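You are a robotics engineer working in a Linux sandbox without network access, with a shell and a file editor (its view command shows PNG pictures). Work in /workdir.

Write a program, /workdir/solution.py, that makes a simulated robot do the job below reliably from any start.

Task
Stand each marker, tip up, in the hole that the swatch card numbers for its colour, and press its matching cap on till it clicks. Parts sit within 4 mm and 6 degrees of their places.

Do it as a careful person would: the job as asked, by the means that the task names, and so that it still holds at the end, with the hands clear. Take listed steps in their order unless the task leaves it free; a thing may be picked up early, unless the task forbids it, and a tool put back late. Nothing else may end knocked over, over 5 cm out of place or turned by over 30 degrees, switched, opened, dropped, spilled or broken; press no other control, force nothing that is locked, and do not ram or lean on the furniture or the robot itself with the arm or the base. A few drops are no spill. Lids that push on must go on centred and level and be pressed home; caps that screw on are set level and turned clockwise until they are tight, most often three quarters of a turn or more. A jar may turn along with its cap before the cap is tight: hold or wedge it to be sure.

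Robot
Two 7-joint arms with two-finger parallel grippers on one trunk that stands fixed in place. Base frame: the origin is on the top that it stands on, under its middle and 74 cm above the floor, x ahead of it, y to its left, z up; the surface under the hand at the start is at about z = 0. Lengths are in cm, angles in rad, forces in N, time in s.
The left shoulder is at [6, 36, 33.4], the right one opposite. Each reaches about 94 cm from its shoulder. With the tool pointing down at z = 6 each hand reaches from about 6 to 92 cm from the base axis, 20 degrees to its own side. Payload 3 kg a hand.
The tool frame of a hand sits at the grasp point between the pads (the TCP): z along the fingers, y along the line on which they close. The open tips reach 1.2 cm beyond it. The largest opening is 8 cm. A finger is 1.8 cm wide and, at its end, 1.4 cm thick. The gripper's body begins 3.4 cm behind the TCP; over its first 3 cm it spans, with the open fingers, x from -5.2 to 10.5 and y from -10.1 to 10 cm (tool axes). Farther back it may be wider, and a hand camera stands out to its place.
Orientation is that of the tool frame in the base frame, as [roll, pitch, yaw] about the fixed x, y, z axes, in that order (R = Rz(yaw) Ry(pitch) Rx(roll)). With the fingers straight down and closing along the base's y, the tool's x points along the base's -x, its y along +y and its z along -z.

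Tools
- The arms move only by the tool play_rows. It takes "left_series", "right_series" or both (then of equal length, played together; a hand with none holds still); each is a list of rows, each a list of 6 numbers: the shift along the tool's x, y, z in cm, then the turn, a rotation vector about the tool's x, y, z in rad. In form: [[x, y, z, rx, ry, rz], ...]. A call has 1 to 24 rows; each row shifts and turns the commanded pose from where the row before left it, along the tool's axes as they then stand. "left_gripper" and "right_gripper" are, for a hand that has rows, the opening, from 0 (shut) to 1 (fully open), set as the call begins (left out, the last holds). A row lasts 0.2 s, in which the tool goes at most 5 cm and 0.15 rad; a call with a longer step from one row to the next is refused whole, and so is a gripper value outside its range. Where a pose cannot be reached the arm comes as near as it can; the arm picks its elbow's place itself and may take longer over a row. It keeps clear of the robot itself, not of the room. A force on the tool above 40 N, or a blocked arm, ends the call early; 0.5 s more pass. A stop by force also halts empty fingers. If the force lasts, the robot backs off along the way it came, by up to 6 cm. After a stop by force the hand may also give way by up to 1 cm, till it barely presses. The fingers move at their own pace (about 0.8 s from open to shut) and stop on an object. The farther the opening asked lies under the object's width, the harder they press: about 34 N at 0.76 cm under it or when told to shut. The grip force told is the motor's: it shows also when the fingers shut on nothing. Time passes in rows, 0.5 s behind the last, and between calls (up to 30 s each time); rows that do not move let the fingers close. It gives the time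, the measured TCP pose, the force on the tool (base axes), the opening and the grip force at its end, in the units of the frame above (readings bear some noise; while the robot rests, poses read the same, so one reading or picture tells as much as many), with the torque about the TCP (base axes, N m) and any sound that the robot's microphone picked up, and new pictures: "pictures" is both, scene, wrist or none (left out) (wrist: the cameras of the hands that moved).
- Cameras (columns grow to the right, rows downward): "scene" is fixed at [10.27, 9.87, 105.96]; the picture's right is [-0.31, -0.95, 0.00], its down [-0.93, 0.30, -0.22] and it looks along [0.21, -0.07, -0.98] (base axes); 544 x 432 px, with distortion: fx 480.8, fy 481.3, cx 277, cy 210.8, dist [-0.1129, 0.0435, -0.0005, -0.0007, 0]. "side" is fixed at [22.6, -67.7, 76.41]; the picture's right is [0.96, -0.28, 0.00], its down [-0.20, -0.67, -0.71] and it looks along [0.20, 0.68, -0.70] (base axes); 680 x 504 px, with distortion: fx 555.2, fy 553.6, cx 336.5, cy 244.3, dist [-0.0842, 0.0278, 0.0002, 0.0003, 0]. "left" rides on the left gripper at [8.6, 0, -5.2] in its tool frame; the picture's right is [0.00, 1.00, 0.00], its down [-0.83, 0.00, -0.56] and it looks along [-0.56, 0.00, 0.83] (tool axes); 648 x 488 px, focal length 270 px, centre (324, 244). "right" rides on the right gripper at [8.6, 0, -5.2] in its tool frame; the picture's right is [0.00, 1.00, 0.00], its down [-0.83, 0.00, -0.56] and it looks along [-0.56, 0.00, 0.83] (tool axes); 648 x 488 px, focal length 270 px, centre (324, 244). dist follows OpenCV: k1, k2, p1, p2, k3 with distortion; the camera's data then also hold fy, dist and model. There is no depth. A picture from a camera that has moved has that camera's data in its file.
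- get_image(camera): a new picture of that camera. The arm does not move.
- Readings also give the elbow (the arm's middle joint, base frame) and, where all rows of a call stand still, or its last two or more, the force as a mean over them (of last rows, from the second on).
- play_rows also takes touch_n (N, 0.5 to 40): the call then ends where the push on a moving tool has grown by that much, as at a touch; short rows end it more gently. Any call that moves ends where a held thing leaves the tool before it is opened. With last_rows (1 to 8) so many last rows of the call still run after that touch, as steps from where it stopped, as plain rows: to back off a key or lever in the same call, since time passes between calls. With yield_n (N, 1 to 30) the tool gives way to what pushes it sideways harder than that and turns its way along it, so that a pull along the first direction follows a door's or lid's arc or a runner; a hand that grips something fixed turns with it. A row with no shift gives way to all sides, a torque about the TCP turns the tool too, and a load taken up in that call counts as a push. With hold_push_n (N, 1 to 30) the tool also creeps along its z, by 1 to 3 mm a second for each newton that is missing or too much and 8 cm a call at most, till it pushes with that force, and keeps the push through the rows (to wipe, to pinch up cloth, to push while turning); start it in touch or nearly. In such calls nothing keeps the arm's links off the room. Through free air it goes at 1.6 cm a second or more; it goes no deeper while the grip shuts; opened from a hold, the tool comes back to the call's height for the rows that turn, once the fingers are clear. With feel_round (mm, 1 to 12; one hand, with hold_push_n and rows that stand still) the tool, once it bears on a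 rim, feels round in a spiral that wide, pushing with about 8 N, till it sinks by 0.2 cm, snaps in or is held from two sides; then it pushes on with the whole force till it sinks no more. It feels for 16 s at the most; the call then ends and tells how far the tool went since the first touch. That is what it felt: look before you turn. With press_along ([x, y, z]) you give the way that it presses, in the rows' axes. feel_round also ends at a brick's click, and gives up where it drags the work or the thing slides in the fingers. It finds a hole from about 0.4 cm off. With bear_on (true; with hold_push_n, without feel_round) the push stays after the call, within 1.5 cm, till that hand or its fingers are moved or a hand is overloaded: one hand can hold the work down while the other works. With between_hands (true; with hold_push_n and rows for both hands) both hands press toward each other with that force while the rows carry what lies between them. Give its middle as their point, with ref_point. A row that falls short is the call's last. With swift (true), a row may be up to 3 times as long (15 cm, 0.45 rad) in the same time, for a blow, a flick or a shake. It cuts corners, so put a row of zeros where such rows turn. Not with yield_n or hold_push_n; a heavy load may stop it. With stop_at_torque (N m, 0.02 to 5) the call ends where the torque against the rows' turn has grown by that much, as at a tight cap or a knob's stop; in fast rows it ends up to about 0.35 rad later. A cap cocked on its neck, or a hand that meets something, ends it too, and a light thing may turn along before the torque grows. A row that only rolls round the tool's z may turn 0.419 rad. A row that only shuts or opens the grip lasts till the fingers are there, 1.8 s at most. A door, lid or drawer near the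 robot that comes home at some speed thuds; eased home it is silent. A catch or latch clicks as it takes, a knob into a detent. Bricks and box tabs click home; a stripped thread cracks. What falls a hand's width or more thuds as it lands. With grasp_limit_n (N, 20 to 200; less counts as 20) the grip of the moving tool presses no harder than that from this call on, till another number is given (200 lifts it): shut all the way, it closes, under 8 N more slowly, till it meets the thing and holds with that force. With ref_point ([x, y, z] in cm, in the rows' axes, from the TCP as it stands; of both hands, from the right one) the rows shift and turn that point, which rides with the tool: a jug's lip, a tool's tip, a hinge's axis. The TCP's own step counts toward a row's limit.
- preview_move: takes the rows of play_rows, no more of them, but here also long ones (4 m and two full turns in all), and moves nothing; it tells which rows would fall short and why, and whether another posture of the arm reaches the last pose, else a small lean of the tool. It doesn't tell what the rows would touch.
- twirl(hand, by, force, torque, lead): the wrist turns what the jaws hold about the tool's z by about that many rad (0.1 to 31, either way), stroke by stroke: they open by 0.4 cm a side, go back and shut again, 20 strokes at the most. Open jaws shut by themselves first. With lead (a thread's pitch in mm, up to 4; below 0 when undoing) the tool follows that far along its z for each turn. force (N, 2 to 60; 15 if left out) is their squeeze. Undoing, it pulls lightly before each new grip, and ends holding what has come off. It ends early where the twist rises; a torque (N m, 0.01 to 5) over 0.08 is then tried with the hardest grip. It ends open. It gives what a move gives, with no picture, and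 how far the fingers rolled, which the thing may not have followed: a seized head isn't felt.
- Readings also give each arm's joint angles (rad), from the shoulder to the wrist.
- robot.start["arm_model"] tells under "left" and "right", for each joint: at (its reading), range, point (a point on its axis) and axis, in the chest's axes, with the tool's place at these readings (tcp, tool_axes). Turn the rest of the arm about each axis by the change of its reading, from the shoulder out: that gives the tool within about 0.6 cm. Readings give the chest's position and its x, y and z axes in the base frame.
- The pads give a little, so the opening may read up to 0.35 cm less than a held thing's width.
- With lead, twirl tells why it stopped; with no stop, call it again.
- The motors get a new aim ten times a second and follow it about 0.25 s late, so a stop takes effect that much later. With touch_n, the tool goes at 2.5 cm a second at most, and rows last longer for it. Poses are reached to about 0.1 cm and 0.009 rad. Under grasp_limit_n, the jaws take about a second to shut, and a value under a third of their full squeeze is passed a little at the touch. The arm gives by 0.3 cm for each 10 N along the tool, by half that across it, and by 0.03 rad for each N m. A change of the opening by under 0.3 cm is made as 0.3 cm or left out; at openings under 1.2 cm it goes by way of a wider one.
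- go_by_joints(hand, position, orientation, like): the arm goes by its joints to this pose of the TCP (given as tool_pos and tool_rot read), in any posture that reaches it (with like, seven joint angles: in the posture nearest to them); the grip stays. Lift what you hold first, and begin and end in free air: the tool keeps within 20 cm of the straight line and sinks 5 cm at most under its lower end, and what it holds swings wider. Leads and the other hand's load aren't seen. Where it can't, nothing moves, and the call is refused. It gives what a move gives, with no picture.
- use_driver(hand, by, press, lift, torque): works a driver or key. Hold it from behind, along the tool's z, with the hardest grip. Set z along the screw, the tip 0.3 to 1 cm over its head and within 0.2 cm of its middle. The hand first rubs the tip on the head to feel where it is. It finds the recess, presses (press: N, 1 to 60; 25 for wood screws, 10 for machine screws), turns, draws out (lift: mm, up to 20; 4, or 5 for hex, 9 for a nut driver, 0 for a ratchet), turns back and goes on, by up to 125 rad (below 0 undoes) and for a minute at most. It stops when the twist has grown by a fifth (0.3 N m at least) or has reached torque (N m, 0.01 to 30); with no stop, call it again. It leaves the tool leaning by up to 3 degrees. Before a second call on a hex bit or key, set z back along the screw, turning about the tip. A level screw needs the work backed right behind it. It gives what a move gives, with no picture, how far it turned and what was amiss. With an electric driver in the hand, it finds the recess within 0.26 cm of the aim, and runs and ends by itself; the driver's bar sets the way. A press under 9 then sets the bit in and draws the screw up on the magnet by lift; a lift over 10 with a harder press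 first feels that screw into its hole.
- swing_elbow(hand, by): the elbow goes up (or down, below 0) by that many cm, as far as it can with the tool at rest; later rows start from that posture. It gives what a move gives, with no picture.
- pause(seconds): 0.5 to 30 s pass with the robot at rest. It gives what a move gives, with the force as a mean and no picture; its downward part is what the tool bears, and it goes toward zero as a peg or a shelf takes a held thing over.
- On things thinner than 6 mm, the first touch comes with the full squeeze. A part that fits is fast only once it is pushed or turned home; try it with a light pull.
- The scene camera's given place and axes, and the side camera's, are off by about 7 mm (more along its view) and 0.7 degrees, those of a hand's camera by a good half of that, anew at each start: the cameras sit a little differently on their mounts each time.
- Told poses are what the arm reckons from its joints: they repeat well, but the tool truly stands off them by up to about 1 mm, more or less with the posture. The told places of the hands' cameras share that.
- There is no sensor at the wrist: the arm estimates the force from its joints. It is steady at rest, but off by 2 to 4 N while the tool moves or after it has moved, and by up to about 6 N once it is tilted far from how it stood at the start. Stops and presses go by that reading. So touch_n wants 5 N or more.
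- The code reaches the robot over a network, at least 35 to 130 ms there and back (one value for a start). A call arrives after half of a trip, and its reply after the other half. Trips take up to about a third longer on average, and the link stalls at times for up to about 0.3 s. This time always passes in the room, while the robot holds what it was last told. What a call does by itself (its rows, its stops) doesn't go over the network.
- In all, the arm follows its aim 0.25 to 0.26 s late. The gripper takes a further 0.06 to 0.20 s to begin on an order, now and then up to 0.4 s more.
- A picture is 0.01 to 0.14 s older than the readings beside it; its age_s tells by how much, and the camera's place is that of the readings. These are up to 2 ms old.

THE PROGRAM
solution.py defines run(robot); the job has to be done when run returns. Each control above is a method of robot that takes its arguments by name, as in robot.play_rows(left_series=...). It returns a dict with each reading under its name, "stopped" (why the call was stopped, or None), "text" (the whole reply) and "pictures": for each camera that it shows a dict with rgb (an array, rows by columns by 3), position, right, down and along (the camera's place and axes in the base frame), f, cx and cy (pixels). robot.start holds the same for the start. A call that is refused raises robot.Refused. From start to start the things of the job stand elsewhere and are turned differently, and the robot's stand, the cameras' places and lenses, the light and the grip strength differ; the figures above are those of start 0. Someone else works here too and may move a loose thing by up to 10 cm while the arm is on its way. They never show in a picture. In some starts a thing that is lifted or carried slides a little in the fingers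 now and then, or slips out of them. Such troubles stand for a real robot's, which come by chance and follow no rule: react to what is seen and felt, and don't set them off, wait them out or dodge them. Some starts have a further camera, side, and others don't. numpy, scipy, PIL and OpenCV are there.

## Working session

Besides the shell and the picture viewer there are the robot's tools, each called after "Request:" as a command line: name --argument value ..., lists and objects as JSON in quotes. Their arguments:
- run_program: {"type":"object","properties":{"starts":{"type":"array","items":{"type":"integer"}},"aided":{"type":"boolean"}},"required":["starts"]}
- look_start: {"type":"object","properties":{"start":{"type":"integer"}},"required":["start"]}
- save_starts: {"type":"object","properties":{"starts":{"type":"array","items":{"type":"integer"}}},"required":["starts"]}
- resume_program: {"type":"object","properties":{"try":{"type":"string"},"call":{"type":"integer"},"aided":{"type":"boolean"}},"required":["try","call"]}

Start 0 reads:
t: 0.0
left_tool_pos: [60.03, 34.18, 33.75]
left_tool_rot: [3.142, 0.002, -3.141]
left_contact_force: [0.0, 0.0, 0.0]
left_moment: [0.0, 0.0, 0.0]
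left_width: 7.99
left_gripper_force: 0.1
left_joint angles: [0.035, -0.024, -0.002, 2.086, 0.0, 1.08, 0.035]
left_elbow: [13.4, 35.7, 65.21]
right_tool_pos: [58.77, -21.63, 34.22]
right_tool_rot: [3.14, 0.002, 3.14]
right_contact_force: [0.0, 0.0, 0.0]
right_moment: [0.0, 0.0, 0.0]
right_width: 7.99
right_gripper_force: 0.0
right_joint angles: [0.185, -0.01, 0.08, 2.054, 0.002, 1.094, 0.267]
right_elbow: [13.6, -33.91, 65.1]
chest position: [0.02, 0.0, 33.41]
chest axes: [[1.0, 0.0, 0.0], [0.0, 1.0, 0.0], [0.0, 0.0, 1.0]]
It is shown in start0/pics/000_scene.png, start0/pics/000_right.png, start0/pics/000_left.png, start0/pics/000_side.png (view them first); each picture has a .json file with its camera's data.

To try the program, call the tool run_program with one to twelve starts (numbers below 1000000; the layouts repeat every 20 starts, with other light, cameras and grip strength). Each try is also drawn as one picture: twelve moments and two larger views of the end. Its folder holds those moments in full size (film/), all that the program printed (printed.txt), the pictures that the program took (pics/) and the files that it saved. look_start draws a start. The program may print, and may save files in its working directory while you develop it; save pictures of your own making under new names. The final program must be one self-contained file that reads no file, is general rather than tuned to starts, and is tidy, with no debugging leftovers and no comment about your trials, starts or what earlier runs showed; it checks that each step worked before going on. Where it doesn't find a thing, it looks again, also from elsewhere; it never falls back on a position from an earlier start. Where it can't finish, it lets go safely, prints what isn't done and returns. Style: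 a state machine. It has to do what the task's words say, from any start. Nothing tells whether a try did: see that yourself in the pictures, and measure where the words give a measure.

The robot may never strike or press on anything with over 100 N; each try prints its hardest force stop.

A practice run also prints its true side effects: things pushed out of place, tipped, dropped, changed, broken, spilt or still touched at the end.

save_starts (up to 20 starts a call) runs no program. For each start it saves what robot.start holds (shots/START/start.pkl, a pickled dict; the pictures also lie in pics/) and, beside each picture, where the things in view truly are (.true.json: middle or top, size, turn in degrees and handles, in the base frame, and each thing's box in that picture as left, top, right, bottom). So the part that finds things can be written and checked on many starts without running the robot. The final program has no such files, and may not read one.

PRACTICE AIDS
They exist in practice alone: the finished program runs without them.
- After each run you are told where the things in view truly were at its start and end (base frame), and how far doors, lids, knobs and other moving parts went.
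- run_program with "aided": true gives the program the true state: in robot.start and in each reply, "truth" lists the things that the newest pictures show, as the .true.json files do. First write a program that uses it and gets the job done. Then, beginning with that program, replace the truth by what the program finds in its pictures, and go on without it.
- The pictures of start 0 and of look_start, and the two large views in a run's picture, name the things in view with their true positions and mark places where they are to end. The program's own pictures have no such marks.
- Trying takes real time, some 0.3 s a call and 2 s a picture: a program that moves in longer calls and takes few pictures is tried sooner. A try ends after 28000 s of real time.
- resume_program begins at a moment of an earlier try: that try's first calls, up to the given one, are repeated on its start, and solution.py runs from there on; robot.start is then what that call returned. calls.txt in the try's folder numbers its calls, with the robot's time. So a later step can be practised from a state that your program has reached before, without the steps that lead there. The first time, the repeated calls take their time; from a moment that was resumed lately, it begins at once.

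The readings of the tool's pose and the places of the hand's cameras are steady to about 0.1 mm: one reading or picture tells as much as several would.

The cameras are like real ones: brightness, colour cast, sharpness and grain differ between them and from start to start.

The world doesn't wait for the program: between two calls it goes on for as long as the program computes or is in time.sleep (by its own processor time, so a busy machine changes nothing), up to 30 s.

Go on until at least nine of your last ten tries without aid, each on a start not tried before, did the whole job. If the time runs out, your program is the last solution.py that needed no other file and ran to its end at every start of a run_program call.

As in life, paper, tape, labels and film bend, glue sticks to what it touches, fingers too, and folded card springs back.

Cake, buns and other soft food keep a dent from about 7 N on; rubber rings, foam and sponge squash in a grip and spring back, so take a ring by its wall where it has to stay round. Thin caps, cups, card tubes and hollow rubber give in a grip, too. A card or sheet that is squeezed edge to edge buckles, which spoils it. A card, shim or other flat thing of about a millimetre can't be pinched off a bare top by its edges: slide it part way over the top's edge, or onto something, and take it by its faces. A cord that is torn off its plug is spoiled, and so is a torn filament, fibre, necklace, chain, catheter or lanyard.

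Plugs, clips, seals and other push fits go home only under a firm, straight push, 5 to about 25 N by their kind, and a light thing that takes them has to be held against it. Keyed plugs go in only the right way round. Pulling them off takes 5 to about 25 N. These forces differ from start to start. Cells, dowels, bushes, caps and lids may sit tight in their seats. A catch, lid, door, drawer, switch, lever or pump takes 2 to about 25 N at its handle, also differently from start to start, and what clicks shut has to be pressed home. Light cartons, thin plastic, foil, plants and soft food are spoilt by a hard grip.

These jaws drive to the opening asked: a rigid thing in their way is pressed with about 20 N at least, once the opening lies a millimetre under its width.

```bash
cd /workdir; ls -laR . | head -60; for f in start0/pics/*.json; do echo $f; cat $f; echo; done
```

```text
.:
total 16
drwxr-xr-x  4 agent agent 4096 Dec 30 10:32 .
drwxr-xr-x 22 root  root  4096 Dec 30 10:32 ..
drwxr-xr-x  2 agent agent 4096 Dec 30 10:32 pics
drwxr-xr-x  3 agent agent 4096 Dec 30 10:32 start0

./pics:
total 8
drwxr-xr-x 2 agent agent 4096 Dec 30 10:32 .
drwxr-xr-x 4 agent agent 4096 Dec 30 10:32 ..

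./start0:
total 12
drwxr-xr-x 3 agent agent 4096 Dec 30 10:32 .
drwxr-xr-x 4 agent agent 4096 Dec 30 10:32 ..
drwxr-xr-x 2 agent agent 4096 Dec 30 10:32 pics

./start0/pics:
total 1616
drwxr-xr-x 2 agent agent   4096 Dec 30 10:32 .
drwxr-xr-x 3 agent agent   4096 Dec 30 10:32 ..
-rw-r--r-- 1 agent agent    190 Jan  1  1970 000_left.json
-rw-r--r-- 1 agent agent 430000 Jan  1  1970 000_left.png
-rw-r--r-- 1 agent agent    193 Jan  1  1970 000_right.json
-rw-r--r-- 1 agent agent 413798 Jan  1  1970 000_right.png
-rw-r--r-- 1 agent agent    275 Jan  1  1970 000_scene.json
-rw-r--r-- 1 agent agent 306637 Jan  1  1970 000_scene.png
-rw-r--r-- 1 agent agent    271 Jan  1  1970 000_side.json
-rw-r--r-- 1 agent agent 474127 Jan  1  1970 000_side.png
start0/pics/000_left.json
{"position": [51.38, 34.11, 38.99], "right": [-0.0005, 1.0, -0.0003], "down": [0.8261, 0.0006, 0.5634], "along": [0.5634, 0.0, -0.8261], "f": 269.5, "cx": 324.0, "cy": 244.0, "age_s": 0.052}
start0/pics/000_right.json
{"position": [50.14, -21.61, 39.33], "right": [0.0011, 1.0, 0.0014], "down": [0.8259, -0.0018, 0.5639], "along": [0.5639, 0.0006, -0.8259], "f": 269.5, "cx": 324.0, "cy": 244.0, "age_s": 0.032}
start0/pics/000_scene.json
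{"position": [10.27, 9.87, 105.96], "right": [-0.3058, -0.9521, 0.0], "down": [-0.9284, 0.2982, -0.2216], "along": [0.211, -0.0678, -0.9751], "f": 480.8, "cx": 277.0, "cy": 210.8, "fy": 481.3, "dist": [-0.1129, 0.0435, -0.0005, -0.0007, 0], "model": "radial", "age_s": 0.101}
start0/pics/000_side.json
{"position": [22.6, -67.7, 76.41], "right": [0.9585, -0.285, 0.0], "down": [-0.1997, -0.6719, -0.7132], "along": [0.2032, 0.6837, -0.7009], "f": 555.2, "cx": 336.5, "cy": 244.3, "fy": 553.6, "dist": [-0.0842, 0.0278, 0.0002, 0.0003, 0], "model": "radial", "age_s": 0.033}
```

View /workdir/start0/pics/000_scene.png

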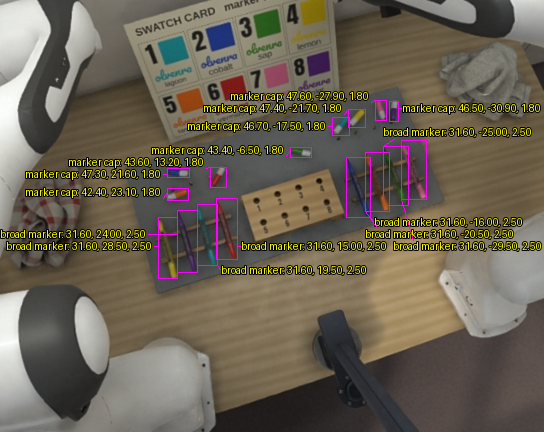

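View /workdir/start0/pics/000_right.png

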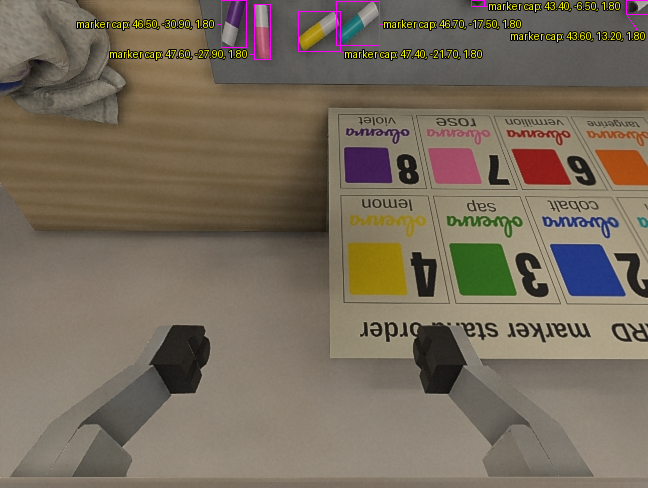

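View /workdir/start0/pics/000_left.png

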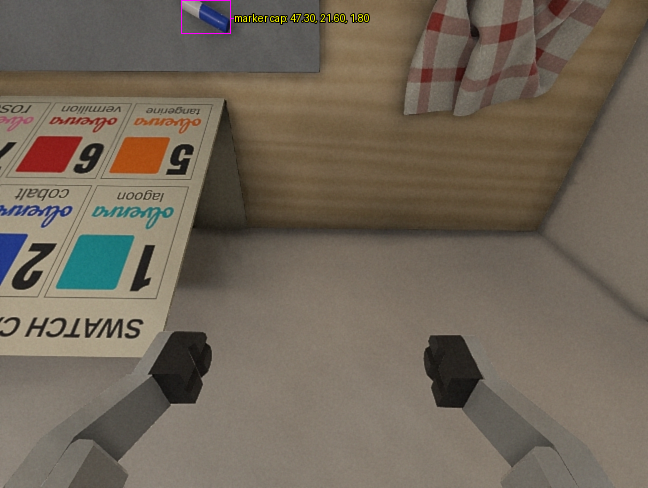

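View /workdir/start0/pics/000_side.png

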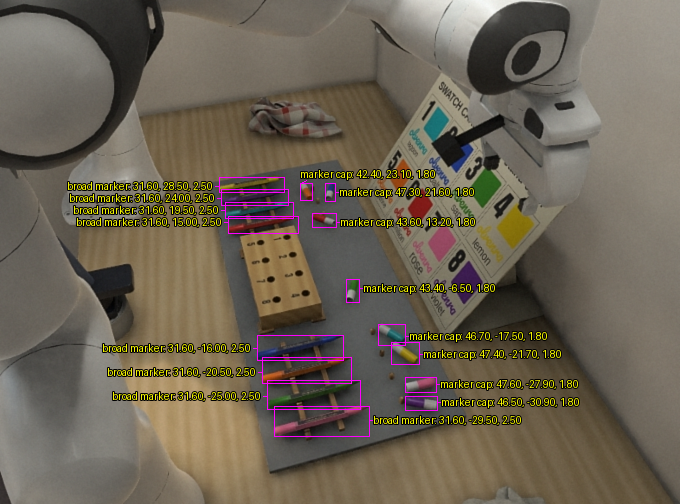

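Request:
save_starts --starts '[0,1,2,3,4,5,6,7,8,9,10,11,12,13,14,15,16,17,18,19]'

```text
shots/0: start.pkl, pics/000_scene.true.json, pics/000_right.true.json, pics/000_left.true.json, pics/000_side.true.json
shots/1: start.pkl, pics/000_scene.true.json, pics/000_right.true.json, pics/000_left.true.json, pics/000_side.true.json
shots/2: start.pkl, pics/000_scene.true.json, pics/000_right.true.json, pics/000_left.true.json, pics/000_side.true.json
shots/3: start.pkl, pics/000_scene.true.json, pics/000_right.true.json, pics/000_left.true.json, pics/000_side.true.json
shots/4: start.pkl, pics/000_scene.true.json, pics/000_right.true.json, pics/000_left.true.json, pics/000_side.true.json
shots/5: start.pkl, pics/000_scene.true.json, pics/000_right.true.json, pics/000_left.true.json, pics/000_side.true.json
shots/6: start.pkl, pics/000_scene.true.json, pics/000_right.true.json, pics/000_left.true.json, pics/000_side.true.json
shots/7: start.pkl, pics/000_scene.true.json, pics/000_right.true.json, pics/000_left.true.json, pics/000_side.true.json
shots/8: start.pkl, pics/000_scene.true.json, pics/000_right.true.json, pics/000_left.true.json, pics/000_side.true.json
shots/9: start.pkl, pics/000_scene.true.json, pics/000_right.true.json, pics/000_left.true.json, pics/000_side.true.json
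shots/10: start.pkl, pics/000_scene.true.json, pics/000_right.true.json, pics/000_left.true.json, pics/000_side.true.json
shots/11: start.pkl, pics/000_scene.true.json, pics/000_right.true.json, pics/000_left.true.json, pics/000_side.true.json
shots/12: start.pkl, pics/000_scene.true.json, pics/000_right.true.json, pics/000_left.true.json, pics/000_side.true.json
shots/13: start.pkl, pics/000_scene.true.json, pics/000_right.true.json, pics/000_left.true.json, pics/000_side.true.json
shots/14: start.pkl, pics/000_scene.true.json, pics/000_right.true.json, pics/000_left.true.json, pics/000_side.true.json
shots/15: start.pkl, pics/000_scene.true.json, pics/000_right.true.json, pics/000_left.true.json, pics/000_side.true.json
shots/16: start.pkl, pics/000_scene.true.json, pics/000_right.true.json, pics/000_left.true.json, pics/000_side.true.json
shots/17: start.pkl, pics/000_scene.true.json, pics/000_right.true.json, pics/000_left.true.json, pics/000_side.true.json
shots/18: start.pkl, pics/000_scene.true.json, pics/000_right.true.json, pics/000_left.true.json, pics/000_side.true.json
shots/19: start.pkl, pics/000_scene.true.json, pics/000_right.true.json, pics/000_left.true.json, pics/000_side.true.json
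```

```bash
cd /workdir; ls -R shots | head -50; nproc; free -g; python3 -c "import cv2, numpy, scipy, PIL; print(cv2.__version__, numpy.__version__, scipy.__version__, PIL.__version__)"; python3 --version; pip list 2>/dev/null
```

```text
shots:
0
1
10
11
12
13
14
15
16
17
18
19
2
3
4
5
6
7
8
9

shots/0:
pics
start.pkl

shots/0/pics:
000_left.json
000_left.png
000_left.true.json
000_right.json
000_right.png
000_right.true.json
000_scene.json
000_scene.png
000_scene.true.json
000_side.json
000_side.png
000_side.true.json

shots/1:
pics
start.pkl

shots/1/pics:
000_left.json
000_left.png
000_left.true.json
000_right.json
000_right.png
2
               total        used        free      shared  buff/cache   available
Mem:               3           0           3           0           0           3
Swap:              0           0           0
4.12.0 2.3.5 1.16.1 12.3.0
Python 3.13.15
```

```bash
cd /workdir; cat shots/0/pics/000_scene.true.json; echo; python3 -c "
import pickle
s=pickle.load(open('shots/0/start.pkl','rb'))
for k,v in s.items():
    if k=='pictures':
        for c,p in v.items(): print(c,{a:(b.shape if a=='rgb' else b) for a,b in p.items()})
    else: print(k, repr(v))
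"
```

```text
{"time_s": 0.0, "things": [{"name": "broad marker", "centre": [31.6, 19.5, 2.5], "size": [1.4, 1.2, 14.3], "yaw": 90.0, "tilt": 90, "foot_top_z": [1.9, 3.1], "box": [197, 204, 217, 265]}, {"name": "broad marker", "centre": [31.6, -16.0, 2.5], "size": [1.4, 1.2, 14.3], "yaw": 90.0, "tilt": 90, "foot_top_z": [1.9, 3.1], "box": [346, 157, 370, 217]}, {"name": "broad marker", "centre": [31.6, -25.0, 2.5], "size": [1.4, 1.2, 14.3], "yaw": 90.0, "tilt": 90, "foot_top_z": [1.9, 3.1], "box": [383, 146, 408, 205]}, {"name": "broad marker", "centre": [31.6, 28.5, 2.5], "size": [1.4, 1.2, 14.3], "yaw": 90.0, "tilt": 90, "foot_top_z": [1.9, 3.1], "box": [158, 217, 177, 278]}, {"name": "broad marker", "centre": [31.6, -20.5, 2.5], "size": [1.4, 1.2, 14.3], "yaw": 90.0, "tilt": 90, "foot_top_z": [1.9, 3.1], "box": [365, 152, 389, 211]}, {"name": "broad marker", "centre": [31.6, 15.0, 2.5], "size": [1.4, 1.2, 14.3], "yaw": 90.0, "tilt": 90, "foot_top_z": [1.9, 3.1], "box": [216, 198, 237, 259]}, {"name": "broad marker", "centre": [31.6, -29.5, 2.5], "size": [1.4, 1.2, 14.3], "yaw": 90.0, "tilt": 90, "foot_top_z": [1.9, 3.1], "box": [401, 140, 426, 199]}, {"name": "broad marker", "centre": [31.6, 24.0, 2.5], "size": [1.4, 1.2, 14.3], "yaw": 90.0, "tilt": 90, "foot_top_z": [1.9, 3.1], "box": [177, 210, 197, 272]}, {"name": "marker cap", "centre": [46.7, -17.5, 1.8], "size": [1.4, 1.4, 4.6], "yaw": -137.0, "tilt": 90, "foot_top_z": [1.1, 2.5], "box": [332, 117, 349, 135]}, {"name": "marker cap", "centre": [47.3, 21.6, 1.8], "size": [1.4, 1.4, 4.6], "yaw": -18.0, "tilt": 90, "foot_top_z": [1.1, 2.5], "box": [167, 168, 189, 177]}, {"name": "marker cap", "centre": [43.4, -6.5, 1.8], "size": [1.4, 1.4, 4.6], "yaw": -23.0, "tilt": 90, "foot_top_z": [1.1, 2.5], "box": [290, 147,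 311, 157]}, {"name": "marker cap", "centre": [47.4, -21.7, 1.8], "size": [1.4, 1.4, 4.6], "yaw": -142.0, "tilt": 90, "foot_top_z": [1.1, 2.5], "box": [348, 109, 365, 127]}, {"name": "marker cap", "centre": [42.4, 23.1, 1.8], "size": [1.4, 1.4, 4.6], "yaw": -170.0, "tilt": 90, "foot_top_z": [1.1, 2.5], "box": [167, 188, 188, 200]}, {"name": "marker cap", "centre": [43.6, 13.2, 1.8], "size": [1.4, 1.4, 4.6], "yaw": 52.0, "tilt": 90, "foot_top_z": [1.1, 2.5], "box": [210, 167, 226, 187]}, {"name": "marker cap", "centre": [47.6, -27.9, 1.8], "size": [1.4, 1.4, 4.6], "yaw": -85.0, "tilt": 90, "foot_top_z": [1.1, 2.5], "box": [375, 100, 386, 120]}, {"name": "marker cap", "centre": [46.5, -30.9, 1.8], "size": [1.4, 1.4, 4.6], "yaw": 71.0, "tilt": 90, "foot_top_z": [1.1, 2.5], "box": [389, 101, 398, 121]}]}
stopped None
text 't: 0.0\nleft_tool_pos: [60.03, 34.18, 33.75]\nleft_tool_rot: [3.142, 0.002, -3.141]\nleft_contact_force: [0.0, 0.0, 0.0]\nleft_moment: [0.0, 0.0, 0.0]\nleft_width: 7.99\nleft_gripper_force: 0.1\nleft_joint angles: [0.035, -0.024, -0.002, 2.086, 0.0, 1.08, 0.035]\nleft_elbow: [13.4, 35.7, 65.21]\nright_tool_pos: [58.77, -21.63, 34.22]\nright_tool_rot: [3.14, 0.002, 3.14]\nright_contact_force: [0.0, 0.0, 0.0]\nright_moment: [0.0, 0.0, 0.0]\nright_width: 7.99\nright_gripper_force: 0.0\nright_joint angles: [0.185, -0.01, 0.08, 2.054, 0.002, 1.094, 0.267]\nright_elbow: [13.6, -33.91, 65.1]\nchest position: [0.02, 0.0, 33.41]\nchest axes: [[1.0, 0.0, 0.0], [0.0, 1.0, 0.0], [0.0, 0.0, 1.0]]'
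t 0.0
left_tool_pos [60.03, 34.18, 33.75]
left_tool_rot [3.142, 0.002, -3.141]
left_contact_force [0.0, 0.0, 0.0]
left_moment [0.0, 0.0, 0.0]
left_width 7.99
left_gripper_force 0.1
left_joint angles [0.035, -0.024, -0.002, 2.086, 0.0, 1.08, 0.035]
left_elbow [13.4, 35.7, 65.21]
right_tool_pos [58.77, -21.63, 34.22]
right_tool_rot [3.14, 0.002, 3.14]
right_contact_force [0.0, 0.0, 0.0]
right_moment [0.0, 0.0, 0.0]
right_width 7.99
right_gripper_force 0.0
right_joint angles [0.185, -0.01, 0.08, 2.054, 0.002, 1.094, 0.267]
right_elbow [13.6, -33.91, 65.1]
chest position [0.02, 0.0, 33.41]
chest axes [[1.0, 0.0, 0.0], [0.0, 1.0, 0.0], [0.0, 0.0, 1.0]]
scene {'position': array([ 10.27,   9.87, 105.96]), 'right': array([-0.3058, -0.9521,  0.    ]), 'down': array([-0.9284,  0.2982, -0.2216]), 'along': array([ 0.211 , -0.0678, -0.9751]), 'f': 480.8, 'cx': 277.0, 'cy': 210.8, 'fy': 481.3, 'dist': array([-0.1129,  0.0435, -0.0005, -0.0007,  0.    ]), 'model': 'radial', 'age_s': 0.101, 'rgb': (432, 544, 3)}
right {'position': array([ 50.14, -21.61,  39.33]), 'right': array([0.0011, 1.    , 0.0014]), 'down': array([ 0.8259, -0.0018,  0.5639]), 'along': array([ 5.639e-01,  6.000e-04, -8.259e-01]), 'f': 269.5, 'cx': 324.0, 'cy': 244.0, 'age_s': 0.032, 'rgb': (488, 648, 3)}
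left {'position': array([51.38, 34.11, 38.99]), 'right': array([-5.e-04,  1.e+00, -3.e-04]), 'down': array([8.261e-01, 6.000e-04, 5.634e-01]), 'along': array([ 0.5634,  0.    , -0.8261]), 'f': 269.5, 'cx': 324.0, 'cy': 244.0, 'age_s': 0.052, 'rgb': (488, 648, 3)}
side {'position': array([ 22.6 , -67.7 ,  76.41]), 'right': array([ 0.9585, -0.285 ,  0.    ]), 'down': array([-0.1997, -0.6719, -0.7132]), 'along': array([ 0.2032,  0.6837, -0.7009]), 'f': 555.2, 'cx': 336.5, 'cy': 244.3, 'fy': 553.6, 'dist': array([-0.0842,  0.0278,  0.0002,  0.0003,  0.    ]), 'model': 'radial', 'age_s': 0.033, 'rgb': (504, 680, 3)}
arm_model {'left': {'at': [0.03473, -0.02513, -0.00105, 2.08497, 0.0, 1.08036, 0.03403], 'range': [[-2.86234, 2.86234], [-1.72788, 1.72788], [-2.86234, 2.86234], [0.10472, 3.03687], [-2.86234, 2.86234], [-0.57596, 3.12414], [-3.64774, 2.07694]], 'point': [[6.0, 36.0, 0.0], [6.0, 36.0, 0.0], [5.21, 36.03, 31.59], [13.45, 35.75, 31.8], [51.2, 34.47, 21.05], [51.2, 34.47, 21.05], [60.01, 34.17, 10.36]], 'axis': [[0.0, 0.0, -1.0], [0.0348, 0.9994, 0.0], [0.0251, -0.0009, -0.9997], [0.0338, 0.9994, 0.0], [-0.8823, 0.0299, 0.4698], [0.0338, 0.9994, -0.0001], [-0.0014, 0.0001, 1.0]], 'slides': [False, False, False, False, False, False, False], 'tcp': [60.03, 34.17, 0.36], 'tool_axes': [[-1.0, -0.0003, -0.0014], [-0.0003, 1.0, -0.0001], [0.0014, -0.0001, -1.0]]}, 'right': {'at': [0.18466, -0.01047, 0.08063, 2.05513, 0.00175, 1.09467, 0.26616], 'range': [[-2.86234, 2.86234], [-1.72788, 1.72788], [-2.86234, 2.86234], [0.10472, 3.03687], [-2.86234, 2.86234], [-0.57596, 3.12414], [-3.64774, 2.07694]], 'point': [[6.0, -36.0, 0.0], [6.0, -36.0, 0.0], [5.68, -36.06, 31.6], [13.64, -33.9, 31.69], [50.24, -23.95, 21.5], [50.24, -23.95, 21.5], [58.76, -21.64, 10.82]], 'axis': [[0.0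, 0.0, 1.0], [-0.1837, 0.983, 0.0], [-0.0102, -0.0019, 0.9999], [-0.2623, 0.965, -0.0008], [0.8587, 0.233, -0.4564], [-0.2615, 0.9652, 0.0008], [0.0019, 0.0013, -1.0]], 'slides': [False, False, False, False, False, False, False], 'tcp': [58.78, -21.63, 0.82], 'tool_axes': [[-1.0, 0.0016, -0.0019], [0.0016, 1.0, 0.0013], [0.0019, 0.0013, -1.0]]}}
```

```bash
cd /workdir; mkdir -p dev; python3 -c "
import cv2, numpy as np
for g in range(0,20,6):
    ims=[cv2.imread(f'shots/{i}/pics/000_scene.png') for i in range(g,min(g+6,20))]
    print([im.shape for im in ims])
    ims=[cv2.resize(im,(544,432)) for im in ims]
    while len(ims)<6: ims.append(np.zeros_like(ims[0]))
    cv2.imwrite(f'dev/scenes{g}.png',np.vstack([np.hstack(ims[:3]),np.hstack(ims[3:])]))
"
```

```text
[(432, 544, 3), (432, 544, 3), (432, 544, 3), (432, 544, 3), (432, 544, 3), (432, 544, 3)]
[(432, 544, 3), (432, 544, 3), (432, 544, 3), (432, 544, 3), (432, 544, 3), (432, 544, 3)]
[(432, 544, 3), (432, 544, 3), (432, 544, 3), (432, 544, 3), (432, 544, 3), (432, 544, 3)]
[(432, 544, 3), (432, 544, 3)]
```

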